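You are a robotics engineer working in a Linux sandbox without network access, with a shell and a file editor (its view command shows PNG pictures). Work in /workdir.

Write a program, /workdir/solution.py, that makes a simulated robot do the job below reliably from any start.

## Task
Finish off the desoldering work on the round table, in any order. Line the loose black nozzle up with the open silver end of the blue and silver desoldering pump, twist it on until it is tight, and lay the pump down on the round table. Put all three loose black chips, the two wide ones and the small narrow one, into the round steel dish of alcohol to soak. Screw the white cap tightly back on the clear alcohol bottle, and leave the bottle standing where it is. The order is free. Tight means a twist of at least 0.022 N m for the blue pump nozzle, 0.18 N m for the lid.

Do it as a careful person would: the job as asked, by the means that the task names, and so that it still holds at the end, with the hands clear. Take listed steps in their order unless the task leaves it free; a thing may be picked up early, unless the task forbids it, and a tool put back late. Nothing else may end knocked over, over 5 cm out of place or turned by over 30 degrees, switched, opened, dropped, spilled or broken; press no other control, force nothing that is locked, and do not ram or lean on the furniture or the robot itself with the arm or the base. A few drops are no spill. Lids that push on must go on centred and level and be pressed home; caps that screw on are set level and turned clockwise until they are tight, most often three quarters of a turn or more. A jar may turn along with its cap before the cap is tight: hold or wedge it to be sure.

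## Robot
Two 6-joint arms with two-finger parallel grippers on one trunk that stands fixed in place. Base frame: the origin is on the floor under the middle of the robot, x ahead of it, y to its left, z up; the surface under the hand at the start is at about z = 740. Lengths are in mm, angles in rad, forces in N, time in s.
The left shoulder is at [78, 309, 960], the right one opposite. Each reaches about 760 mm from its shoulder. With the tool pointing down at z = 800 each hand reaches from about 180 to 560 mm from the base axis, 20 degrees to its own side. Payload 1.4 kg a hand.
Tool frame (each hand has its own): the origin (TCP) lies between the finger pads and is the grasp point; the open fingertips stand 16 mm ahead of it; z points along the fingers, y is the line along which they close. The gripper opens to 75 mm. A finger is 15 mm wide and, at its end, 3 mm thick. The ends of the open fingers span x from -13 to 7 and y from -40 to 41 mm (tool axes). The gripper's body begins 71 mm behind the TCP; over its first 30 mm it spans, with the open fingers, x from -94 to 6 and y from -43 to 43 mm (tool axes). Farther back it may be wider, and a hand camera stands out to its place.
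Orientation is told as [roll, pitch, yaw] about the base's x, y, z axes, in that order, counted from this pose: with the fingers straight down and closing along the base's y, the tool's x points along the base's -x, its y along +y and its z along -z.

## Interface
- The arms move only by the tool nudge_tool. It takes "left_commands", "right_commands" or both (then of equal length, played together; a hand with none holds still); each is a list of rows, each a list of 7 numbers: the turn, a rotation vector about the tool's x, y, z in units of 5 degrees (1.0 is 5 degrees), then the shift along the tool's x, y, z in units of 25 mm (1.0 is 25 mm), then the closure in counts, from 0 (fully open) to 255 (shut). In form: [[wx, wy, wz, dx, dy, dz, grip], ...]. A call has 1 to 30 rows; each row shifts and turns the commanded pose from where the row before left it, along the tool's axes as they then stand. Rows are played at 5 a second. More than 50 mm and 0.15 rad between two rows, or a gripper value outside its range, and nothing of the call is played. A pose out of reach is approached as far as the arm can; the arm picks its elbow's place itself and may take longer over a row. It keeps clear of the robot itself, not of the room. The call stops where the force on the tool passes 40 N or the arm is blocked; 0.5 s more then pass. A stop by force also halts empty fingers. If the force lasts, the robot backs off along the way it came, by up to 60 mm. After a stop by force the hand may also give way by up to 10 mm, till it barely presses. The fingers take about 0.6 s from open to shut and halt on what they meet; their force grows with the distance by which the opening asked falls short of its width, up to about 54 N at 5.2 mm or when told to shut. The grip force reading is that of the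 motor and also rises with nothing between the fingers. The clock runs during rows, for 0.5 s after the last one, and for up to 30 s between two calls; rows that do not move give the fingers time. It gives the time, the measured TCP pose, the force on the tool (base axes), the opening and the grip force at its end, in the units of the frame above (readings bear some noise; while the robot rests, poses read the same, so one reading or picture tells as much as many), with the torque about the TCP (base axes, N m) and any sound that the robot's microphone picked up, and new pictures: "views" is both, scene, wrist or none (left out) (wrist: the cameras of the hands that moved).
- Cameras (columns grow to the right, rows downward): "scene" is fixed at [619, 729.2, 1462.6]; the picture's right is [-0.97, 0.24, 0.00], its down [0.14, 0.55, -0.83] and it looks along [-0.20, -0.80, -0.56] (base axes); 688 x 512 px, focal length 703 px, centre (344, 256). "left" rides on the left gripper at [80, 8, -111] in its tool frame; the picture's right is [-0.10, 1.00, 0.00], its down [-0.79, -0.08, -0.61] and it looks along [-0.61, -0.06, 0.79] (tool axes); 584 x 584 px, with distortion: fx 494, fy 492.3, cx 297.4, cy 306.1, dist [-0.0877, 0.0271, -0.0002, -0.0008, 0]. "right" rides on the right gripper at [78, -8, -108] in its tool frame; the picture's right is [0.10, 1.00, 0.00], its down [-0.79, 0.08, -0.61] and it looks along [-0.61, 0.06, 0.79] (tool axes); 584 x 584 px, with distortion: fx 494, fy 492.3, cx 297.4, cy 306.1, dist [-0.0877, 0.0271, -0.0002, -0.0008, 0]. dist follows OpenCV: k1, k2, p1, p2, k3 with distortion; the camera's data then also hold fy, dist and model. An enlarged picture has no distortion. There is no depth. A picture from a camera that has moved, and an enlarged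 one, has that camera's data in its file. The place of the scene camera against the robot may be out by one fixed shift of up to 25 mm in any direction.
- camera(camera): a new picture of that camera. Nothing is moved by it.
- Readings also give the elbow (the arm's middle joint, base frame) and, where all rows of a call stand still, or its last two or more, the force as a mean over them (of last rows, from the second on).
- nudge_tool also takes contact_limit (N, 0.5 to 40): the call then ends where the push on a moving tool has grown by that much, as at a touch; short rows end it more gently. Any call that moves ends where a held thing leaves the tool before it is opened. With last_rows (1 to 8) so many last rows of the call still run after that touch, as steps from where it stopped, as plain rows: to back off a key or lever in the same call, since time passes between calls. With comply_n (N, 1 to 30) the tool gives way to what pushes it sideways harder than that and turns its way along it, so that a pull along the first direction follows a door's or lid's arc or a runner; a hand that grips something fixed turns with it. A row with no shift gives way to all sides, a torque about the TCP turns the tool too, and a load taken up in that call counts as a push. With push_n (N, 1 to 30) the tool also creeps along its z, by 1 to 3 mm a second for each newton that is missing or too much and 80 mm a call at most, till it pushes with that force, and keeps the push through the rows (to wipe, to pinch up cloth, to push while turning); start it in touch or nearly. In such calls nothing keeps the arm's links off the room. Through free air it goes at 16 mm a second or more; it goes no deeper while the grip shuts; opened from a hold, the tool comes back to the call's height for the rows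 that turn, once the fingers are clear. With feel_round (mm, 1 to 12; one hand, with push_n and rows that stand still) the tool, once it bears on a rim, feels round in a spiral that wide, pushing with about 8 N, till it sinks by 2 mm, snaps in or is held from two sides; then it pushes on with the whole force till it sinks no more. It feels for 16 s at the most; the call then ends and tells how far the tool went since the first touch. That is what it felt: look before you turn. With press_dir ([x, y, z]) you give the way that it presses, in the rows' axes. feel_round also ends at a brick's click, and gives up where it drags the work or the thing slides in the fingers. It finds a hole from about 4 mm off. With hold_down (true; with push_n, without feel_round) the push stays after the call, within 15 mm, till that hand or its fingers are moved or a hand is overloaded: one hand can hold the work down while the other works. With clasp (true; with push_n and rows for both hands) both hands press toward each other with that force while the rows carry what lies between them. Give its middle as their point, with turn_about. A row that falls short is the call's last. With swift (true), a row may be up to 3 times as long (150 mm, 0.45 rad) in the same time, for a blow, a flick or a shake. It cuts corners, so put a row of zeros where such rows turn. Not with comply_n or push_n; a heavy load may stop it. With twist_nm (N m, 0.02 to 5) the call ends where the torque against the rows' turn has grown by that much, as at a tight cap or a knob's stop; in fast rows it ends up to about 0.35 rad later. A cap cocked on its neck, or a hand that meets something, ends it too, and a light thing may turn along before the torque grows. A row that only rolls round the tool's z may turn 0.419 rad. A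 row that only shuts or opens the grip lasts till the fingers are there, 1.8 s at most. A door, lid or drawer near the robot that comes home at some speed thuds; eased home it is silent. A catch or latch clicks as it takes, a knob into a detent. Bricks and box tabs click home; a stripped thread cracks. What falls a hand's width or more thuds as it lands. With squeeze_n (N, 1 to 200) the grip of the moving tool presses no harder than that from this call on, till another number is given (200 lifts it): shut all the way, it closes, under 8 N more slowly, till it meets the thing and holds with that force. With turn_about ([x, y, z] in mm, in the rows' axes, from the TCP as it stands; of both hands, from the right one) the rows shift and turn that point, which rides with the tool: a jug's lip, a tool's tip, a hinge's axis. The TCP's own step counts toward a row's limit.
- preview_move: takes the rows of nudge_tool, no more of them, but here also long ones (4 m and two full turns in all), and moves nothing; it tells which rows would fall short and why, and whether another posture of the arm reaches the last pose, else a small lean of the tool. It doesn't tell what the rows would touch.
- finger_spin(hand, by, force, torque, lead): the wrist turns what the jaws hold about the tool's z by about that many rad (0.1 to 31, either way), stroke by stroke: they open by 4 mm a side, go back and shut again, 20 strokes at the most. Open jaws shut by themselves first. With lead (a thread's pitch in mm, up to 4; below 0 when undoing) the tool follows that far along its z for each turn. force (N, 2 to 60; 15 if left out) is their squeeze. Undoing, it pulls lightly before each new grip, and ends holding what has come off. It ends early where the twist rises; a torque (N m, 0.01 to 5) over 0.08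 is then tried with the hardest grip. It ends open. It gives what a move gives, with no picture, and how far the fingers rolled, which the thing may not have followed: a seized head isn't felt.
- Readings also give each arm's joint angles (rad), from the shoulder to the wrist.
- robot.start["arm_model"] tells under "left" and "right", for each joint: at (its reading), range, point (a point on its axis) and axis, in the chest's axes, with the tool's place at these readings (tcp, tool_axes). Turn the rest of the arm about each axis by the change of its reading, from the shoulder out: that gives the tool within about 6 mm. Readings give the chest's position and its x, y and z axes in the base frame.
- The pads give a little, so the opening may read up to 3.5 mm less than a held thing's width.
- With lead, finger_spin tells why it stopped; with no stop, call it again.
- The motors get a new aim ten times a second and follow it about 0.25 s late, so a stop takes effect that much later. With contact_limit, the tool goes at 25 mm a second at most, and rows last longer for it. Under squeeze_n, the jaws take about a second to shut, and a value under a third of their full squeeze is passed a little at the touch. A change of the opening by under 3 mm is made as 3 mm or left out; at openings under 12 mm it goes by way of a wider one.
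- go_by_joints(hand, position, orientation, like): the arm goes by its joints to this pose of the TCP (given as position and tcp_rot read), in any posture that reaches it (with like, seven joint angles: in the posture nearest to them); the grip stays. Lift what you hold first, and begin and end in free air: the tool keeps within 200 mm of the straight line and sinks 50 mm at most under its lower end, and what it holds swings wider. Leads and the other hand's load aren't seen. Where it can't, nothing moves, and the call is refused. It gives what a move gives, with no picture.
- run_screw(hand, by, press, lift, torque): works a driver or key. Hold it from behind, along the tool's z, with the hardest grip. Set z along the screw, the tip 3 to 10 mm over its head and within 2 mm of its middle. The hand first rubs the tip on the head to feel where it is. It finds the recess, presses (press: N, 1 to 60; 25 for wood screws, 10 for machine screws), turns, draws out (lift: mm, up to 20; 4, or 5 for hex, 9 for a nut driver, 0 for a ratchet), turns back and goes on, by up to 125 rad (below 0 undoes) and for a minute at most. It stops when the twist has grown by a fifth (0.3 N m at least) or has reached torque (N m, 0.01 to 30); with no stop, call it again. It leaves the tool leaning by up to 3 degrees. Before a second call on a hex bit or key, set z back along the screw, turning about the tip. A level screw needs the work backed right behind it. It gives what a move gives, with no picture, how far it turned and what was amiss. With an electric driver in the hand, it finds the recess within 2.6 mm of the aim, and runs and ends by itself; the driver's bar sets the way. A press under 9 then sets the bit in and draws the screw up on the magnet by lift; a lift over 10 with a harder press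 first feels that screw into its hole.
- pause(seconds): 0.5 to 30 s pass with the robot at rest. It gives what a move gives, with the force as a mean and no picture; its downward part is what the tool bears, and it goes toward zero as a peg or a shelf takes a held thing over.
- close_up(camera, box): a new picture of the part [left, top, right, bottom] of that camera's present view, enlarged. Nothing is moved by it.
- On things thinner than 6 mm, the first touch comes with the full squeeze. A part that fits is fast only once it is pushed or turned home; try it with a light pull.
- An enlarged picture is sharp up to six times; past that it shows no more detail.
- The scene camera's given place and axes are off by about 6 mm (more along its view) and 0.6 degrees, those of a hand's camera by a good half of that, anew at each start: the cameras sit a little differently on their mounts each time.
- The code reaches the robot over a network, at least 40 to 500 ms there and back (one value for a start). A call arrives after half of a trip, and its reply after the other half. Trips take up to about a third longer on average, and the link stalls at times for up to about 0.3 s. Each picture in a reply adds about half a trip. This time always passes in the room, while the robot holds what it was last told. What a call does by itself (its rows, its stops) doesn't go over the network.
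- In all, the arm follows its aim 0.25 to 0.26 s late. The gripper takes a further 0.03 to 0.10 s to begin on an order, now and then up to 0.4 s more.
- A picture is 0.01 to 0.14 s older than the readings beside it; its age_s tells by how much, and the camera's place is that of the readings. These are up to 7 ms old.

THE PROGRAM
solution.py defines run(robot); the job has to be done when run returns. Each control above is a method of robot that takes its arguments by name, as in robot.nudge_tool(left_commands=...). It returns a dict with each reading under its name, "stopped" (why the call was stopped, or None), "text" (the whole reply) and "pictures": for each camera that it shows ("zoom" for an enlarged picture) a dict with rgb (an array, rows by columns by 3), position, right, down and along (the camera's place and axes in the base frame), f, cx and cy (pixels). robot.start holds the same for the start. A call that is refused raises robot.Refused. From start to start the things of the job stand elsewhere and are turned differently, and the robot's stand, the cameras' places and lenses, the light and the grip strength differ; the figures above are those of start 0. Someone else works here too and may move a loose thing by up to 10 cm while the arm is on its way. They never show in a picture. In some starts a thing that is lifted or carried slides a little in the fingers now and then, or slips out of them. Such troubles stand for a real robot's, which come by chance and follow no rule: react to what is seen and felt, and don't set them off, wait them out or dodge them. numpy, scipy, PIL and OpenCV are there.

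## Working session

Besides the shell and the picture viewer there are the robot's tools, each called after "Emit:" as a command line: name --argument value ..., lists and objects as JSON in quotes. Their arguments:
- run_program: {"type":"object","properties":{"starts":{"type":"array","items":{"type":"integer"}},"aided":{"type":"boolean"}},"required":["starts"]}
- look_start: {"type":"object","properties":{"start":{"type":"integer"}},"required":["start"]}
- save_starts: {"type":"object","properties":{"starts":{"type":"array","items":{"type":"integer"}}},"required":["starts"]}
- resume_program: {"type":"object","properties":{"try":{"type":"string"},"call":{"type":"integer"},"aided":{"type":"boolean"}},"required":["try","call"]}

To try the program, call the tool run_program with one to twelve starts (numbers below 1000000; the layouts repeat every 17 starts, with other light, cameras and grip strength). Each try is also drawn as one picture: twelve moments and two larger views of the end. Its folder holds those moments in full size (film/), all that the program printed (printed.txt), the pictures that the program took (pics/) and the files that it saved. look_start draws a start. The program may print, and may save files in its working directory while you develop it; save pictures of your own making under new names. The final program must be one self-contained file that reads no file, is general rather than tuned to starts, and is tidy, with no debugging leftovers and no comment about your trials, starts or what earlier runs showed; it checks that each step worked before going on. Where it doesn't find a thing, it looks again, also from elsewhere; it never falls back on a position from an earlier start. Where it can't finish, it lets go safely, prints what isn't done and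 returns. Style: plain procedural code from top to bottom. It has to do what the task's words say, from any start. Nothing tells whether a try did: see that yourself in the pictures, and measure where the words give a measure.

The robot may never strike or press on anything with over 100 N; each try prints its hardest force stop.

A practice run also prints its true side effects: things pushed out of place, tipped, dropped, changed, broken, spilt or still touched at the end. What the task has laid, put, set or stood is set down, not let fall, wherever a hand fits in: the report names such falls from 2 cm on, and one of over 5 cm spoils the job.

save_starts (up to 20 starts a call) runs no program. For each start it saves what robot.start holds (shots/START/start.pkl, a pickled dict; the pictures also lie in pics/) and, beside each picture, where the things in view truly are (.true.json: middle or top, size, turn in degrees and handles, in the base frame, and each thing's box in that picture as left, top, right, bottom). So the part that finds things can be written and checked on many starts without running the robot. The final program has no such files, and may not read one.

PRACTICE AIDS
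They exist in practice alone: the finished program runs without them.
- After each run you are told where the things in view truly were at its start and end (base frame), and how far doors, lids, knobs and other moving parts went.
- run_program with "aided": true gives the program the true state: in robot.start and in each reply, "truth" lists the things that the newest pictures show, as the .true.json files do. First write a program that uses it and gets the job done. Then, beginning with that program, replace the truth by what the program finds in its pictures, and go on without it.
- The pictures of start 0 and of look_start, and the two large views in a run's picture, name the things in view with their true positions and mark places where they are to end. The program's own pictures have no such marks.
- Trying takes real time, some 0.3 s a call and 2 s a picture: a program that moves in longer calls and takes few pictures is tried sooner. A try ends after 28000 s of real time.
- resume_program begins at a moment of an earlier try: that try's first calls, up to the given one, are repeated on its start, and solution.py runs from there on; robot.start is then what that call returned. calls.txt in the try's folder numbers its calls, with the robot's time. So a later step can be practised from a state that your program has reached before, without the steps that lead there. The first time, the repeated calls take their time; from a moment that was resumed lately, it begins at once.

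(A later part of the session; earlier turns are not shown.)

```bash
cd /workdir/dev; cat p/g_find.py p/h_fit.py p/i_space.py
```

```text
# ---------------------------------------------------------------- finding things

FINGER = np.array([[16, -6, 3], [4, -16, 4.5], [-8, -27, 6.5], [-20, -38, 12], [-31, -47, 17],
                   [-43, -68, 22], [-50, -92, 25], [-70, -92, 25]], float)    # z, back x, thickness


def finger_corners(side, width):
    return np.array([[x, side * (width / 2 + y), z] for z, back, thick in FINGER for x in (7, back) for y in (0, thick)])


def prepare(view):
    """Add the picture with the cloth's colour as white, and the part that the own gripper leaves free."""
    rows, columns = view["rgb"].shape[:2]
    free = np.zeros((rows, columns), np.uint8)
    free[3:-3, 3:-3] = 1
    if "hand" in view:
        own = dict(view, C=arms[view["hand"]]["eye"], R=arms[view["hand"]]["eye_axes"])
        body = np.array([[x, y, -58] for x in (7, -94) for y in (-70, 70)], float)
        for corners in (finger_corners(-1, view["width"]), finger_corners(1, view["width"]), body):
            hull = cv2.convexHull(project(own, corners).astype(np.int32))
            cv2.fillConvexPoly(free, hull, 0)
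            cv2.polylines(free, [hull], True, 0, 7)
    grid = state["map"]["grid"][::8, ::8]
    colours = sample(view, grid)[(sample(view, grid, free) > 0) & (state["map"]["known"][::8, ::8] > 0)]
    colours = colours if len(colours) > 30 else view["rgb"].reshape(-1, 3)
    cloth = np.median(colours[colours.mean(1) >= np.percentile(colours.mean(1), 40)], 0)
    return dict(view, tone=(view["rgb"] / cloth).astype(np.float32), free=free.astype(np.float32))


def region(middle, reach, pitch, height):
    count = 2 * int(reach / pitch) + 1
    return level_grid(np.asarray(middle[:2]) - pitch * (count // 2), (count, count), pitch, height)


def correlate(image, kernel):
    return cv2.filter2D(image, -1, kernel.astype(np.float32), borderType=cv2.BORDER_CONSTANT)


def ring_score(view, grid, radius, pitch):
    """For each point of a level grid, how well edges run along a circle round it, and how much of that shows."""
    tone = np.log(blur(sample(view, grid, view["tone"]), 0.8) + 0.1)
    free = cv2.erode((sample(view, grid, view["free"]) > 0.99).astype(np.float32), np.ones((5, 5)))
    gx, gy = (cv2.Sobel(tone, -1, *order, scale=1 / 8) for order in ((0, 1), (1, 0)))
    xx, yy, xy = (gx * gx).sum(2), (gy * gy).sum(2), (gx * gy).sum(2)
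    weight = free / (xx + yy + 0.035 ** 2)
    offsets = np.arange(-int(radius / pitch) - 3, int(radius / pitch) + 4) * pitch
    x, y = np.meshgrid(offsets, offsets, indexing="ij")
    ring = np.exp(-0.5 * ((np.hypot(x, y) - radius) / (0.7 * pitch)) ** 2).astype(np.float32)
    ring /= ring.sum()
    angle = 2 * np.arctan2(y, x)
    score = correlate((xx - yy) * weight, ring * np.cos(angle)) + correlate(2 * xy * weight, ring * np.sin(angle))
    return score, correlate(free, ring)


def best_point(score, grid):
    """The grid's point with the highest score, finer than the grid, and that score."""
    i, j = np.unravel_index(score[1:-1, 1:-1].argmax(), (len(score) - 2, score.shape[1] - 2))
    i, j = i + 1, j + 1
    steps = np.clip([peak_offset(*score[i - 1:i + 2, j]), peak_offset(*score[i, j - 1:j + 2])], -1, 1)
    return at_height(grid[i, j, :2] + steps * (grid[1, 0, 0] - grid[0, 0, 0]), 0), float(score[i, j])


def find_rings(views, rings, middle, reach, pitch):
    """The place of an upright round thing with edges at rings (height, radius), and how clearly it shows."""
    margin = max(radius for _, radius in rings) + 3 * pitch
    total = shown = 0
    for height, radius in rings:
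        grid = region(middle, reach + margin, pitch, height)
        for view in views:
            score, seen = ring_score(view, grid, radius, pitch)
            total, shown = total + score, shown + seen
    score = total / (shown + 0.15 * len(rings) * np.sqrt(len(views)))
    score[np.linalg.norm(grid[..., :2] - middle[:2], axis=2) > reach] = 0
    return best_point(score, grid)


def top_view(views, grid):
    """The middle value of what the views show on a level grid; not a number where none shows it."""
    layers = np.array([np.where(sample(view, grid, view["free"])[..., None] > 0.99, sample(view, grid, view["tone"]), np.nan)
                       for view in views])
    middle = np.maximum(np.isfinite(layers).sum(0) - 1, 0) // 2
    return np.take_along_axis(np.sort(layers, 0), middle[None], 0)[0]


def features(views, grid):
    """How black, how deep blue and how unlike the cloth the top view is, and where it shows the table."""
    tone = top_view(views, grid)
    known = np.isfinite(tone[..., 0]) & (np.linalg.norm(grid[..., :2] - state["table"][:2], axis=2) < TABLE_RADIUS - 2)
    red, green, blue = np.nan_to_num(tone).transpose(2, 0, 1)
    grey = (red + green + blue) / 3
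    bluish = np.clip(6 * (blue - red) / (blue + red + 0.15) - 1.2, 0, 1)
    reddish = np.clip(8 * (red - green) / (red + green + 0.1) - 0.3, 0, 1)
    return dict(black=np.clip((0.62 - grey) / 0.27, 0, 1) * (1 - bluish) * (1 - reddish), blue=bluish * np.clip((1.05 - blue) / 0.2, 0, 1),
                other=np.clip(np.maximum((0.85 - grey) / 0.2, 12 * (green - red) - 0.3), 0, 1),
                known=known.astype(np.float32))


def box(x0, x1, y0, y1):
    return lambda x, y: np.maximum(np.maximum(x0 - x, x - x1), np.maximum(y0 - y, y - y1))


def around(outside, near, far):
    return lambda x, y: np.maximum(near - outside(x, y), outside(x, y) - far)


def wide_body(x, y):
    return np.minimum(box(-15.5, 15.5, -5, 5)(x, y), box(-8.5, 8.5, 0, 11)(x, y))


def nozzle_body(x, y):
    return np.hypot(x, y) - 9.5


# Things as they look from above: the height of that view, their reach, and (feature, weight, part),
# where a part is a function that gives the distance outside it.
LOOKS = {
    "wide chip": (3.0, 32, [("black", 1.0, wide_body), ("black", -0.7, around(wide_body, 0.5, 5)),
                            ("other", -0.45, around(box(-15.5, 15.5, -17.5, 11), 4, 10))]),
    "narrow chip": (4.0, 16, [("black", 1.0, box(-9.5, 9.5, -3.2, 3.2)),
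                              ("black", -0.6, around(box(-9.5, 9.5, -3.2, 3.2), 0.5, 5)),
                              ("black", -0.4, lambda x, y: box(11, 15, -3, 3)(np.abs(x), y))]),
    "nozzle": (6.0, 17, [("black", 1.0, nozzle_body), ("black", -1.0, around(nozzle_body, 1, 6))]),
    "pump": (10.0, 86, [("blue", 0.5, box(9, 62, -10, 10)), ("blue", -0.5, around(box(9, 76, -10, 10), 0.5, 7)),
                        ("black", 0.2, box(64, 76, -8, 8)), ("other", 0.3, box(-76, 8, -10, 10)),
                        ("other", -0.2, around(box(-76, 76, -10, 10), 1, 7))]),
}


def find_flat(views, kind, middle, reach, pitch, yaws, taken=()):
    """The place and turn of a low thing near middle, and how well it matches.

    taken lists (place, radius) of patches in which it is not to be sought.
    """
    height, extent, parts = LOOKS[kind]
    grid = region(middle, reach + extent, pitch, height)
    seen = features(views, grid)
    offsets = np.arange(-int(extent / pitch), int(extent / pitch) + 1) * pitch
    x, y = np.meshgrid(offsets, offsets, indexing="ij")
    allowed = np.linalg.norm(grid[..., :2] - middle[:2], axis=2) <= reach
    for place, radius in taken:
        allowed &= np.linalg.norm(grid[..., :2] - place[:2], axis=2) > radius
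    found = []
    for yaw in yaws:
        score, shown = 0, 1
        for feature, weight, part in parts:
            inside = np.clip(0.5 - part(x * np.cos(yaw) + y * np.sin(yaw), y * np.cos(yaw) - x * np.sin(yaw)) / pitch, 0, 1)
            share = correlate(seen["known"], inside / inside.sum())
            score = score + weight * correlate(seen[feature] * seen["known"], inside / inside.sum()) / (share + 0.01)
            shown = shown + abs(weight) * (share - 1) / 2
        found.append((*best_point(score * np.clip(shown / 0.8, 0, 1) * allowed, grid), yaw))
    place, score, yaw = max(found, key=lambda entry: entry[1])
    return dict(kind=kind, place=place, yaw=yaw, score=score)


def refine_flat(views, thing, reach=5.0, span=0.2):
    yaws = thing["yaw"] + (np.linspace(-span, span, 11) if len(TURNS[thing["kind"]]) > 1 else np.zeros(1))
    return find_flat(views, thing["kind"], thing["place"], reach, 1.0 if thing["kind"] == "pump" else 0.5, yaws)


RINGS = {"dish": [(46, 41), (46, 44)], "bottle": [(66, 26.25), (75, 26.25), (92.5, 26)], "cap": [(15.5, 13.7)]}
SIZES = {"dish": (45, 47), "bottle": (27, 138), "cap": (15, 17), "nozzle": (11, 28), "pump": (11, 24),
         "wide chip": (19, 6), "narrow chip": (10, 7)}    # radius and height
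TURNS = {"pump": np.arange(60) * np.pi / 30, "wide chip": np.arange(24) * np.pi / 12,
         "narrow chip": np.arange(12) * np.pi / 12, "nozzle": [0.0]}


def footprint(thing):
    """Upright cylinders (place, radius, height) that hold a thing."""
    steps = np.arange(-94, 72, 8.5) if thing["kind"] == "pump" else [0.0]
    return [(thing["place"] + step * heading(thing["yaw"]), *SIZES[thing["kind"]]) for step in steps]


def find(views, kind, middle, reach, others=()):
    """The best match for a kind of thing within reach of a point, away from other things."""
    if kind in RINGS:
        place, score = find_rings(views, RINGS[kind], middle, reach, 1.5)
        return dict(kind=kind, place=find_rings(views, RINGS[kind], place, 3, 0.5)[0], yaw=0.0, score=score)
    taken = [(place, radius + 3) for other in others for place, radius, _ in footprint(other)]
    return refine_flat(views, find_flat(views, kind, middle, reach, 2.5 if kind == "pump" else 1.5, TURNS[kind], taken))


# ---------------------------------------------------------------- fitting round things to their edges

def outline(view, origin, axis, shape):
    """Points on the edges that a round thing shows to a view, and the edges' directions there.

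    Each entry of shape is (kind, radius, place along the axis[, second place]); kind is a
    "whole" ring, its "near" or "far" part, or the two "sides" of a cylinder.
    """
    towards = view["C"] - origin
    towards = towards - axis * (towards @ axis)
    front, across = unit(towards), np.cross(axis, unit(towards))
    points, directions = [], []
    for kind, radius, *along in shape:
        limit = np.arccos(min(radius / norm(towards), 0.9))
        if kind == "sides":
            places, angles = np.tile(np.linspace(*along, 12), 2), np.repeat([limit, -limit], 12)
        else:
            angles = {"whole": np.linspace(-np.pi, np.pi, 48, endpoint=False), "near": np.linspace(-limit, limit, 24),
                      "far": np.linspace(limit, 2 * np.pi - limit, 24)}[kind]
            places = np.full(len(angles), along[0])
        spokes = np.outer(np.cos(angles), front) + np.outer(np.sin(angles), across)
        points.append(origin + np.outer(places, axis) + radius * spokes)
        directions.append(np.tile(axis, (len(angles), 1)) if kind == "sides" else np.cross(axis, spokes))
    return np.vstack(points), np.vstack(directions)


def edge_normals(view, points, directions):
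    """The pixels of an outline's points, the outline's normals there, and the size of a pixel in mm."""
    pixels = project(view, points)
    tangents = project(view, points + 0.1 * directions) - pixels
    normals = tangents[:, ::-1] * [1, -1] / (np.linalg.norm(tangents, axis=1)[:, None] + 1e-9)
    return pixels, normals, norm(points.mean(0) - view["C"]) / view["K"][0, 0]


def edge_scores(view, points, directions, shifts):
    """For each of some shifts of an outline, how well it then lies on edges."""
    _, normals, pixel_size = edge_normals(view, points, directions)
    tone = np.sqrt(blur(view["tone"], 0.25 / pixel_size))
    pixels = project(view, points + shifts[:, None])
    sides = [(pixels + side / pixel_size * normals).astype(np.float32) for side in (-0.4, 0.4)]
    inner, outer = (cv2.remap(tone, side, None, cv2.INTER_LINEAR, borderMode=cv2.BORDER_REPLICATE) for side in sides)
    strength = np.linalg.norm(outer - inner, axis=2) * cv2.remap(view["free"], sides[0], None, cv2.INTER_LINEAR)
    return (strength / (strength + 0.06)).mean(1)


def find_edges(view, points, directions, reach):
    """For points of an outline: the nearby edge's pixel, its normal in mm per pixel, and its weight."""
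    pixels, normals, pixel_size = edge_normals(view, points, directions)
    steps = np.arange(-int(reach / pixel_size) - 3, int(reach / pixel_size) + 4)
    profiles, free = 0, 1
    for slide in (-2, -1, 0, 1, 2):
        places = ((pixels + slide * normals[:, ::-1] * [1, -1])[:, None] + steps[:, None] * normals[:, None]).astype(np.float32)
        profiles = profiles + cv2.remap(view["tone"], places[..., 0], places[..., 1], cv2.INTER_LINEAR) / 5
        free = free * cv2.remap(view["free"], places[..., 0], places[..., 1], cv2.INTER_LINEAR)
    profiles = np.sqrt(cv2.GaussianBlur(profiles, (5, 1), 0.9))
    strength = np.linalg.norm(profiles[:, 2:] - profiles[:, :-2], axis=2) * (free[:, 1:-1] > 0.99)
    favoured = np.minimum(strength, 0.05 + 0.2 * strength) * np.exp(-0.5 * (steps[1:-1] * pixel_size / reach) ** 2)
    best = favoured[:, 1:-1].argmax(1) + 1
    before, peak, after = (strength[np.arange(len(best)), best + k] for k in (-1, 0, 1))
    offsets = steps[best + 1] + np.clip(0.5 * (after - before) / np.maximum(2 * peak - after - before, 1e-6), -1, 1)
    return pixels + offsets[:, None] * normals, normals * pixel_size, peak / (peak + 0.03)


def fit_round(views, shape, origin, axis, spread):
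    """Place a round thing by its edges.  Returns its origin, its axis and the share of edges that agree.

    spread tells how far the origin (three values, mm) and the axis (rad) may be from the guess.
    """
    axis = unit(axis)
    tilts = np.linalg.svd(axis[None])[2][1:]

    def placed(x):
        return origin + x[:3] * spread[:3], unit(axis + spread[3] * x[3:] @ tilts)

    def misfit(x):
        return np.concatenate([((project(view, outline(view, *placed(x), shape)[0]) - pixels) * normals).sum(1)
                               for view, (pixels, normals, _) in zip(views, edges)])

    steps = np.arange(-3 * spread[:3].max(), 3 * spread[:3].max(), 0.4)
    starts = np.array(list(product(steps, steps))) @ np.linalg.pinv(views[0]["R"][:, :2].T * spread[:3]).T
    starts = starts[np.linalg.norm(starts, axis=1) < 3]
    scores = np.mean([edge_scores(view, *outline(view, origin, axis, shape), starts * spread[:3]) for view in views], 0)
    x = np.r_[starts[np.argmax(scores - 0.004 * (starts ** 2).sum(1))], 0, 0]
    for reach in (1.2, 0.7, 0.5):
        edges = [find_edges(view, *outline(view, *placed(x), shape), reach) for view in views]
        weights, limit = np.concatenate([edge[2] for edge in edges]), 0.5 * reach
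        x = x + least_squares(lambda change: np.r_[weights * limit * np.tanh(misfit(x + change) / limit), 0.3 * (x + change)],
                              np.zeros(5), max_nfev=15).x
    return *placed(x), float(np.mean((np.abs(misfit(x)) < 0.3) & (weights > 0.35)))


def from_tool(view):
    """A hand's view in that hand's tool frame."""
    return dict(view, C=arms[view["hand"]]["eye"], R=arms[view["hand"]]["eye_axes"])


# ---------------------------------------------------------------- keeping clear

CLUTTER_HEIGHT = 32.0              # the tools and leads that lie about stay under this
CAMERA = np.array([87.0, 0.0, -122.0])


def hand_points(width):
    """Points all over a hand that is open by width, in its tool frame."""
    points = []
    for z in np.arange(TIP, -70, -5.0):
        back, thick = (np.interp(-z, -FINGER[:, 0], FINGER[:, k]) for k in (1, 2))
        points += [[x, side * (width / 2 + y), z]
                   for x, y, side in product(np.linspace(7, back, int((7 - back) / 12) + 2), (0, thick), (-1, 1))]
    points += product(np.linspace(7, -94, 7), np.linspace(-44, 44, 7), (-58, -100, -150, -200))
    points += [CAMERA + [27, 35, 27] * unit(way) for way in product((-1, 0, 1), repeat=3) if any(way)]
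    return np.array(points + [[30, 0, -115]])


def body_points(thing):
    """Points all over a thing as it lies on the table."""
    return np.array([place + radius * heading(angle) + height * UP for place, radius, top in footprint(thing)
                     for angle in np.arange(8) * np.pi / 4 for height in (0, top)])


def obstacles(leave_out=None):
    """The things on the table as upright tubes: x, y, inner radius, outer radius, height."""
    return np.array([[*place[:2], -np.inf, radius, height] for thing in state["things"] if thing is not leave_out
                     for place, radius, height in footprint(thing)]).reshape(-1, 5)


def room(points, tubes):
    """How far points stay from the tubes."""
    radial = np.linalg.norm(points[:, None, :2] - tubes[:, :2], axis=2)
    beside = np.maximum(radial - tubes[:, 3], tubes[:, 2] - radial)
    return np.maximum(beside, points[:, 2:] - TABLE_Z - tubes[:, 4]).min(initial=np.inf)


def edge_room(points):
    return TABLE_RADIUS - np.linalg.norm((points - state["table"])[..., :2], axis=-1)


def map_clutter(views):
    """Note where the table bears anything but the things of the job."""
    grid = region(state["table"], TABLE_RADIUS, 2.0, 8.0)
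    seen = features(views, grid)
    other = cv2.morphologyEx((seen["other"] * seen["known"] > 0.8).astype(np.uint8), cv2.MORPH_OPEN, np.ones((2, 2)))
    points = grid[::2, ::2][other[::2, ::2] > 0]
    tubes = obstacles()
    apart = np.linalg.norm(points[:, None, :2] - tubes[:, :2], axis=2) > tubes[:, 3] + np.clip(0.7 * tubes[:, 4], 12, 35)
    state["clutter"] = cKDTree(points[apart.all(1) & (edge_room(points) > 18), :2])


def clutter_room(points):
    """How far the low ones of some points stay from the clutter."""
    return state["clutter"].query(points[points[:, 2] < TABLE_Z + CLUTTER_HEIGHT, :2])[0].min(initial=np.inf)


def raised(hand, q, level):
    position, rotation = true_chain(hand, q)[:2]
    return q if position[2] >= level else solve_joints(hand, np.r_[position[:2], level], rotation, q, margin=0.08)[0]


def hand_and_load(hand):
    """Points all over a hand and what it holds, in its tool frame."""
    held = arms[hand]["held"]
    return np.vstack([hand_points(opening(hand))] + ([held["points"]] if held else []))


def placed_at(points, position, rotation):
    return position + points @ rotation.T


def go(hand, q):
    """Go up, across and down to the joint readings q, no higher than it takes to pass over everything."""
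    if q is None:
        raise Trouble(f"the {hand} arm cannot reach a place it needs")
    other = other_than(hand)
    other_hand = [[x, y, -np.inf, 8, z - TABLE_Z] for x, y, z in placed_at(hand_and_load(other)[::3], *tool_pose(other))]
    tubes = np.vstack([obstacles(), other_hand, [0, 0, -np.inf, np.inf, CLUTTER_HEIGHT]])
    points, start, options = hand_and_load(hand), read_joints(hand), []
    for level in np.arange(TABLE_Z + 60, TABLE_Z + 320, 20):
        first, last = raised(hand, start, level), raised(hand, q, level)
        free = min(room(placed_at(points, *true_chain(hand, joints)[:2]), tubes) for joints in np.linspace(first, last, 30))
        options.append((free, first, last))
        if free > 18:
            break
    free, first, last = max(options, key=lambda option: round(option[0]))
    if free < 0:
        raise Trouble(f"the way of the {hand} hand is blocked")
    if first is not start:
        line(hand, *true_chain(hand, first)[:2])
    swing(hand, last, 0.6 if arms[hand]["held"] else 1.0)
    if last is not q:
        line(hand, *true_chain(hand, q)[:2])
    check_arrival(hand, true_chain(hand, q)[0], 30)


def travel(hand, position, rotation):
    go(hand, posture(hand, position, rotation, 0.01))


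def park(hand):
    """Swing an arm out to its side, where it hides none of the table from the scene camera."""
    side = 1.0 if hand == "left" else -1.0
    position = np.array([135.0, side * 490, 1010.0])
    if norm(tool_pose(hand)[0] - position) > 30:
        travel(hand, position, attitude(side * 1.2))
```

```bash
cd /workdir/dev; cat p/j_look.py p/k_pick.py p/l_screw.py p/m_cap.py
```

```text
# ---------------------------------------------------------------- keeping track of the things

KINDS = ["dish", "bottle", "cap", "pump", "nozzle", "wide chip", "wide chip", "narrow chip"]

# How well a thing must match when it is sought in several pictures.
FOUND = {"dish": 0.45, "bottle": 0.33, "cap": 0.5, "pump": 0.54, "nozzle": 0.7, "wide chip": 0.5, "narrow chip": 0.75}

# How well it must match in one picture from close by, and within how many mm of its place.
STILL_THERE = {"dish": (0.35, 8), "bottle": (0.5, 8), "cap": (0.65, 5), "pump": (0.3, 8), "nozzle": (0.65, 5),
               "wide chip": (0.3, 3), "narrow chip": (0.45, 3)}

# The edges of the round things, as fit_round takes them, from the middle of the foot or the mouth.
SHAPES = {
    "cap": [("far", 13.6, 15.5), ("near", 14.0, 0.0)],
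    "bottle": [("whole", 24.85, 70.1), ("sides", 26.05, 30, 88), ("far", 25.4, 94.9), ("near", 13.7, 116)],
    "cap on bottle": [("sides", 13.8, 2, 14), ("near", 13.8, 0), ("near", 13.6, 15.5)],
    "nozzle": [("near", 9.84, 0), ("far", 9.96, 4.67), ("whole", 1.99, 26.3), ("whole", 0.9, 26.3),
               ("sides", 3.18, 13, 21), ("near", 3.2, 10.5)],
    "mouth": [("whole", 9.25, 0), ("sides", 9.5, -15, -40), ("near", 9.9, -10.35)],
}


def without(view, thing):
    """A view in which the part that a thing covers does not count."""
    hull = cv2.convexHull(project(view, body_points(thing)).clip(-5000, 5000).astype(np.int32))
    return dict(view, free=cv2.fillConvexPoly(view["free"].copy(), hull, 0))


def find_all(views):
    """Find those things on the table that the job still needs."""
    state["things"] = []
    for kind in state["sought"]:
        thing = find(views, kind, state["table"], TABLE_RADIUS + 10, state["things"])
        if thing["score"] >= FOUND[kind]:
            state["things"].append(thing)
            if kind in ("dish", "bottle"):
                views = [without(view, thing) for view in views]
    map_clutter(views)


def look_over_table():
    """New pictures of the whole table, by both hands and the scene camera."""
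    views = []
    for hand in HANDS:
        views += [register(view) or view for view in survey_views(hand)]
        park(hand)
    views += [scene_close_up(state["table"] + [-110, dy, 0], 210) for dy in (-130, 130)]
    return [prepare(view) for view in views]


def on_table(kind):
    return any(thing["kind"] == kind for thing in state["things"])


def thing_of(kind):
    for thing in state["things"]:
        if thing["kind"] == kind:
            return thing
    raise Trouble(f"the {kind} was not found")


def zoom_on(view, point, reach):
    """An enlarged part of a hand's view that was just taken."""
    half = reach * view["K"][0, 0] / norm(point - view["C"])
    centre = np.clip(project(view, point), half, len(view["rgb"]) - half)
    zoom = prepare(dict(hand_view(view["hand"], [*(centre - half), *(centre + half)]), C=view["C"], R=view["R"]))
    return dict(zoom, free=np.ones_like(zoom["free"]))


def sight(hand, thing):
    """Make sure from close by that a thing is still in its place.  Returns the hand's view."""
    kind, place, view = thing["kind"], thing["place"], prepare(look(hand))
    if kind in SHAPES:
        height, reach = (85, 50) if kind == "bottle" else (10, 30)
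        zoom = zoom_on(view, at_height(place, height), reach)
        place, _, score = fit_round([zoom], SHAPES[kind], place, UP, np.array([2.5, 2.5, 0.01, 0.003]))
    else:
        seen = find([view], kind, place, 12) if kind in RINGS else refine_flat([view], thing, 12)
        place, score = seen["place"], seen["score"]
    least, slack = STILL_THERE[kind]
    if score < least or norm(place - thing["place"]) > slack:
        raise Trouble(f"the {kind} is not where it was")
    if kind in RINGS or kind in SHAPES:
        thing["place"] = place
    return view


# ---------------------------------------------------------------- picking up and setting down

HOVER = 60.0
PLAY = 13.0                        # the fingers come down this much wider than the thing
# For each kind: its width between the fingers, their gap over the table, and their squeeze in N.
GRIPS = {"cap": (27.5, 2.0, 30), "nozzle": (19.7, 2.0, 15), "pump": (19.0, 2.0, 45),
         "wide chip": (31.0, 0.8, 20), "narrow chip": (19.0, 0.8, 20)}
PUMP_GRIP = 28.0                   # the pump is held this far from its middle, clear of its button
PUMP_HALF = 76.5


def span(thing, way):
    """A thing's width between the fingers."""
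    crosswise = thing["kind"] == "narrow chip" and abs(np.cos(way[1])) > 0.7
    return 8.0 if crosswise else GRIPS[thing["kind"]][0]


def grasp_pose(thing, way):
    """The tool's pose for holding a thing on the table in a way (hand, yaw against the thing's, lean)."""
    _, yaw, lean = way
    rotation = attitude(thing["yaw"] + yaw, lean)
    point = thing["place"] - (PUMP_GRIP * heading(thing["yaw"]) if thing["kind"] == "pump" else 0)
    position = point - rotation @ [0.5 + np.clip(8 * lean, -5, 5), 0, TIP]
    position[2] = TABLE_Z + GRIPS[thing["kind"]][1] - min((rotation @ [x, 0, TIP])[2] for x in (7, -6))
    return position, rotation


def grasp_cost(thing, way):
    """How awkward a grasp is; infinite if it is out of reach or the hand would touch something."""
    position, rotation = grasp_pose(thing, way)
    q = posture(way[0], position, rotation)
    if q is None or posture(way[0], position + HOVER * UP, rotation, 0.03) is None:
        return np.inf
    points = placed_at(hand_points(span(thing, way) + PLAY), position, rotation)
    free = room(points, obstacles(thing))
    if free < 1:
        return np.inf
    return 0.25 * max(16 - free, 0) ** 2 + 2 * max(8 - clutter_room(points), 0) + abs(q[5]) + 10 * max(0.9 - q[2], 0)


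def best_way(thing, ways):
    """Of ways (hand, yaw, lean), which are listed with a cost of their own, the best for taking a thing."""
    cost, way = min(((cost + grasp_cost(thing, way), way) for cost, way in ways), default=(np.inf, None))
    if cost == np.inf:
        raise Trouble(f"the {thing['kind']} cannot be reached")
    return way


def any_yaw(hand, lean):
    return [(0, (hand, yaw, lean)) for yaw in np.arange(24) * np.pi / 12]


def pick_up(thing, way):
    """Take a thing off the table, looking on the way."""
    hand, _, lean = way
    width, squeeze = span(thing, way), GRIPS[thing["kind"]][2]
    position, rotation = grasp_pose(thing, way)
    travel(hand, position + HOVER * UP, rotation)
    set_grip(hand, width + PLAY)
    sight(hand, thing)
    position, rotation = grasp_pose(thing, way)
    line(hand, position + 30 * UP, rotation)
    settle(hand, position + 28 * UP, rotation, 2.5)
    line(hand, position + 7 * UP, rotation, 7)
    if thing["kind"] in SHAPES:
        sight(hand, thing)
    else:
        look(hand)
    position, rotation = grasp_pose(thing, way)
    settle(hand, position + 3 * UP, rotation)
    line(hand, position, rotation, 2, touching=True)
    set_grip(hand, 0, squeeze)
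    if abs(opening(hand) - width + 0.7) > 2.5:
        raise Trouble(f"the fingers missed the {thing['kind']}")
    position, rotation = tool_pose(hand)
    position = position + rotation[:, 1] * (rotation[:, 1] @ (grasp_pose(thing, way)[0] - position))
    thing.update(way=way, lean=lean, width=opening(hand), points=(body_points(thing) - position) @ rotation,
                 foot=(thing["place"] - position) @ rotation, axis=UP @ rotation)
    state["things"] = [other for other in state["things"] if other is not thing]
    arms[hand]["held"] = thing
    line(hand, position + 20 * UP, rotation, 5)


def let_go(hand, width):
    arms[hand]["held"] = None
    set_grip(hand, width)


def set_down(hand):
    """Set what a hand holds down on a free part of the table, near where it was taken."""
    thing = arms[hand]["held"]
    places = []
    for dx, dy, yaw in product((0, -30, 30, -60, 60, -100, 100), (0, -30, 30, -60, 60, -100, 100), (0, -0.6, 0.6)):
        there = dict(thing, place=thing["place"] + [dx, dy, 0], yaw=thing["yaw"] + yaw)
        points = placed_at(thing["points"], *grasp_pose(there, thing["way"]))
        free = min(room(points, obstacles()), clutter_room(points), edge_room(points).min() - 15)
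        places.append((3 * max(15 - free, 0) + np.hypot(dx, dy) / 20 + 3 * abs(yaw), there))
    places.sort(key=lambda entry: entry[0])
    there = min(places[:40], key=lambda entry: entry[0] + grasp_cost(entry[1], thing["way"]))[1]
    position, rotation = grasp_pose(there, thing["way"])
    travel(hand, position + HOVER * UP, rotation)
    look(hand)
    line(hand, position + 10 * UP, rotation, 10)
    settle(hand, position + 6 * UP, rotation, 2.0, 2)
    line(hand, position - 3 * UP, rotation, 2, touching=True)
    check_arrival(hand, position, 8)
    let_go(hand, thing["width"] + PLAY)
    state["things"].append(there)
    line(hand, position + HOVER * UP, rotation)


# ---------------------------------------------------------------- screwing things on

SNUG = 0.25                        # a thing is tight when a new stroke meets its torque within this turn


def hold_of(lean, foot):
    """How an upright thing sits in a hand that leans by so much and has it at a point of its tool frame."""
    return dict(lean=lean, foot=np.array(foot, float), axis=UP @ attitude(0, lean))


def aligned(hold, yaw, point, axis=UP):
    """The tool's pose, at about a yaw, that has the foot of a held thing at a point and along an axis."""
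    rotation = attitude(yaw, hold["lean"])
    rotation = turn(np.cross(rotation @ hold["axis"], axis)) @ rotation
    return point - rotation @ hold["foot"], rotation


def yaws_round(hand, point):
    return bearing(hand, point) + np.linspace(2.8, -2.8, 43)


def reached(hand, hold, point, yaws, back):
    """For each of some yaws, whether a hand can have a held thing at a point, and draw back from there."""
    poses = [aligned(hold, yaw, point) for yaw in yaws]
    return np.array([posture(hand, position, rotation) is not None
                     and posture(hand, position - back * rotation[:, 2], rotation) is not None for position, rotation in poses])


def draw_back(hand, distance):
    position, rotation = tool_pose(hand)
    line(hand, position - distance * rotation[:, 2], rotation, 10)


def longest_stroke(yaws, allowed):
    """The first and the last of the longest unbroken run of allowed yaws."""
    best = run = []
    for yaw, good in zip(yaws, allowed):
        run = run + [yaw] if good else []
        best = max(best, run, key=len)
    return (best[0], best[-1]) if best else (0.0, 0.0)


def stroke_range(hand, point, lean):
    """The highest and the lowest yaw between which a hand can turn with its fingertips at a point."""
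    yaws = yaws_round(hand, point)
    return longest_stroke(yaws, reached(hand, hold_of(lean, [0, 0, TIP]), point, yaws, 30))


def foot_of(hand, hold):
    position, rotation = tool_pose(hand)
    return position + rotation @ hold["foot"]


def yaw_of(hand):
    """The tool's present yaw, as the angle within half a turn of its bearing."""
    position, rotation = tool_pose(hand)
    towards = bearing(hand, position)
    return towards + wrap(np.arctan2(-rotation[0, 1], rotation[1, 1]) - towards)


def measure_hold(hand, view, thing, height_spread):
    """Find how a round thing sits between the fingers."""
    zoom = from_tool(zoom_on(view, foot_of(hand, thing) + 10 * UP, 30))
    foot, axis, agree = fit_round([zoom], SHAPES[thing["kind"]], thing["foot"], thing["axis"], np.array([3.0, 0.7, height_spread, 0.05]))
    if agree < 0.6:
        raise Trouble(f"the {thing['kind']} sits askew in the {hand} hand")
    thing.update(foot=foot, axis=axis)


def twist(hand, hold, point, axis, yaw, torque=None):
    """Turn the tool to a yaw about an axis through a point.  True if it met the given torque on the way."""
    q, path, now = read_joints(hand), [], yaw_of(hand)
    for share in np.linspace(now, yaw, int(abs(yaw - now) / 0.12) + 2)[1:]:
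        q = solve_joints(hand, *aligned(hold, share, point, axis), q)[0]
        path.append(q)
    return play(hand, path, arms[hand]["grip"] == 255, **({"twist_nm": torque} if torque else {}))


def tightening_stroke(hand, hold, point, axis, yaws, torque, last_pull):
    """Turn a gripped thing from the first to the last of two yaws.  True if it would not turn any more.

    The hand springs back a little from a stop by torque, so a tight thing gets a last pull without one.
    """
    tight = twist(hand, hold, point, axis, yaws[1], torque) and yaw_of(hand) > yaws[0] - SNUG
    if tight:
        twist(hand, hold, point, axis, yaw_of(hand) - last_pull)
    return tight


# ---------------------------------------------------------------- the cap

RIM = 132.5                        # heights on the bottle: its rim, and the foot of the cap on the thread
SEAT = 122.0
BOTTLE_WIDTH = 52.5
BOTTLE_HOLD = hold_of(-1.0, [0.5, 0, 10])    # from the side, with the camera above the hand
BOTTLE_HOLD_HEIGHT = 76.0
STAND_OFF = 55.0
CAP_TWIST = 0.33


def plan_capping(bottle, cap):
    """The hand and its lean for bringing the cap, and a yaw at the bottle from which it sees much of the table."""
    hands = sorted(HANDS, key=lambda hand: norm(bottle["place"] - arms[hand]["points"][0]))
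    for lean, hand in product((0.19, 0.3, 0.4, 0.5), hands):
        first, last = stroke_range(hand, at_height(bottle["place"], RIM), lean)
        if first - last >= 0.8 and any(grasp_cost(cap, way) < np.inf for _, way in any_yaw(hand, lean)):
            inward = state["table"] - bottle["place"]
            return hand, lean, max(np.linspace(first - 0.4, last + 0.4, 20), key=lambda yaw: heading(yaw) @ inward)
    raise Trouble("no hand reaches both the cap and the bottle")


def seat_cap(hand, cap, bottle, yaw):
    """Set the cap level on the neck, so that it sinks down to the thread."""
    travel(hand, *aligned(cap, yaw, at_height(bottle["place"], RIM + 25)))
    measure_hold(hand, sight(hand, bottle), cap, 1.0)
    for attempt in range(24):
        if attempt % 3 == 0:
            line(hand, *aligned(cap, yaw, at_height(bottle["place"], RIM + 7)), 5)
            measure_hold(hand, sight(hand, bottle), cap, 0.5)
        neck = at_height(bottle["place"], RIM) + 0.3 * (attempt // 4) * heading(2.4 * attempt)
        settle(hand, *aligned(cap, yaw, neck + 3 * UP), 0.8, 6)
        line(hand, *aligned(cap, yaw, neck - 6 * UP), 2, touching=True)
        if foot_of(hand, cap)[2] < neck[2] - 3:
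            line(hand, *aligned(cap, yaw, at_height(neck, SEAT - 2)), 2, touching=True)
            if foot_of(hand, cap)[2] < TABLE_Z + SEAT + 3:
                return
        line(hand, *aligned(cap, yaw, neck + 6 * UP), 3)
    raise Trouble("the cap does not sink onto the bottle's neck")


def put_cap_on():
    bottle, cap = thing_of("bottle"), thing_of("cap")
    hand, lean, yaw = plan_capping(bottle, cap)
    pick_up(cap, best_way(cap, any_yaw(hand, lean)))
    seat_cap(hand, cap, bottle, yaw)
    let_go(hand, 50)
    draw_back(hand, 40)
    park(hand)
    set_grip(hand, 75)


def plan_tightening(bottle):
    """One hand's yaw for holding the bottle, and the other's hold and strokes for turning the cap from the side."""
    holder, turner = sorted(HANDS, key=lambda hand: norm(bottle["place"] - arms[hand]["points"][0]))
    body, neck, tubes = at_height(bottle["place"], BOTTLE_HOLD_HEIGHT), at_height(bottle["place"], SEAT), obstacles(bottle)
    yaws = yaws_round(holder, body)
    holds = [(yaw, placed_at(hand_points(75), *aligned(BOTTLE_HOLD, yaw, body)))
             for yaw in yaws[reached(holder, BOTTLE_HOLD, body, yaws, STAND_OFF)]]
    options, yaws = [], yaws_round(turner, neck)
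    for lean in (0.8, 1.0, 1.15, 1.3):
        wrench = hold_of(lean, (2 * heading(0) - 11 * UP) @ attitude(0, lean))
        hands = [placed_at(hand_points(55), *aligned(wrench, yaw, neck)) for yaw in yaws]
        allowed = reached(turner, wrench, neck, yaws, STAND_OFF) & [room(points, tubes) > 12 for points in hands]
        for hold_yaw, holding in holds:
            if min(room(holding, tubes), clutter_room(holding)) > 8:
                tree = cKDTree(holding)
                first, last = longest_stroke(yaws, [good and tree.query(points)[0].min() > 22 for good, points in zip(allowed, hands)])
                cost = -min(first - last, 1.3) + 0.5 * abs(lean - 1.1) + 0.1 * abs(wrap(hold_yaw - (first + last) / 2))
                options.append((cost, hold_yaw, wrench, first, max(last, first - 1.4)))
    if not options or min(option[0] for option in options) > -0.2:
        raise Trouble("there is no room for both hands at the bottle")
    return holder, *min(options, key=lambda option: option[0])[1:]


def hold_bottle(hand, bottle, yaw):
    """Take the standing bottle by its body."""
    position, rotation = aligned(BOTTLE_HOLD, yaw, at_height(bottle["place"], BOTTLE_HOLD_HEIGHT))
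    travel(hand, position - STAND_OFF * rotation[:, 2], rotation)
    sight(hand, bottle)
    position, rotation = aligned(BOTTLE_HOLD, yaw, at_height(bottle["place"], BOTTLE_HOLD_HEIGHT))
    settle(hand, position - 45 * rotation[:, 2], rotation, 2.0, 3)
    line(hand, position, rotation, 8)
    look(hand)
    settle(hand, position, rotation)
    set_grip(hand, 0, 30)
    if abs(opening(hand) - BOTTLE_WIDTH + 1) > 3:
        raise Trouble("the fingers missed the bottle")


def find_cap_on_bottle(hand, foot, spread):
    """The foot of the cap on the bottle, seen from the side."""
    zoom = zoom_on(hand_view(hand), foot + 8 * UP, 24 + 3 * spread)
    foot, _, agree = fit_round([zoom], SHAPES["cap on bottle"], foot, UP, np.array([spread, spread, spread, 0.02]))
    if agree < 0.5:
        raise Trouble("the cap was not seen on the bottle")
    return foot


def tighten_cap():
    """Hold the bottle with one hand and turn the cap with the other, until a fresh grip cannot move it."""
    bottle = thing_of("bottle")
    holder, hold_yaw, wrench, first, last = plan_tightening(bottle)
    turner = other_than(holder)
    hold_bottle(holder, bottle, hold_yaw)
    foot = at_height(bottle["place"], SEAT)
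    position, rotation = aligned(wrench, first, foot)
    travel(turner, position - STAND_OFF * rotation[:, 2], rotation)
    set_grip(turner, 55)
    foot = find_cap_on_bottle(turner, foot, 4.0)
    for _ in range(int(8 / (first - last)) + 3):
        line(turner, *aligned(wrench, first, foot), 8)
        foot = find_cap_on_bottle(turner, foot, 2.0)
        settle(turner, *aligned(wrench, first, foot), 2.0, 3)
        set_grip(turner, 0, 38)
        if abs(opening(turner) - GRIPS["cap"][0] + 0.7) > 2.5:
            raise Trouble("the fingers missed the cap on the bottle")
        tight = tightening_stroke(turner, wrench, foot - UP, UP, (first, last), CAP_TWIST, 0.12)
        set_grip(turner, 55)
        if tight:
            break
        twist(turner, wrench, foot, UP, first)
    draw_back(turner, STAND_OFF)
    set_grip(holder, 75)
    draw_back(holder, STAND_OFF)
    if not tight:
        raise Trouble("the cap did not get tight")


def close_bottle():
    if on_table("cap"):
        put_cap_on()
    tighten_cap()
    state["sought"].remove("cap")
```

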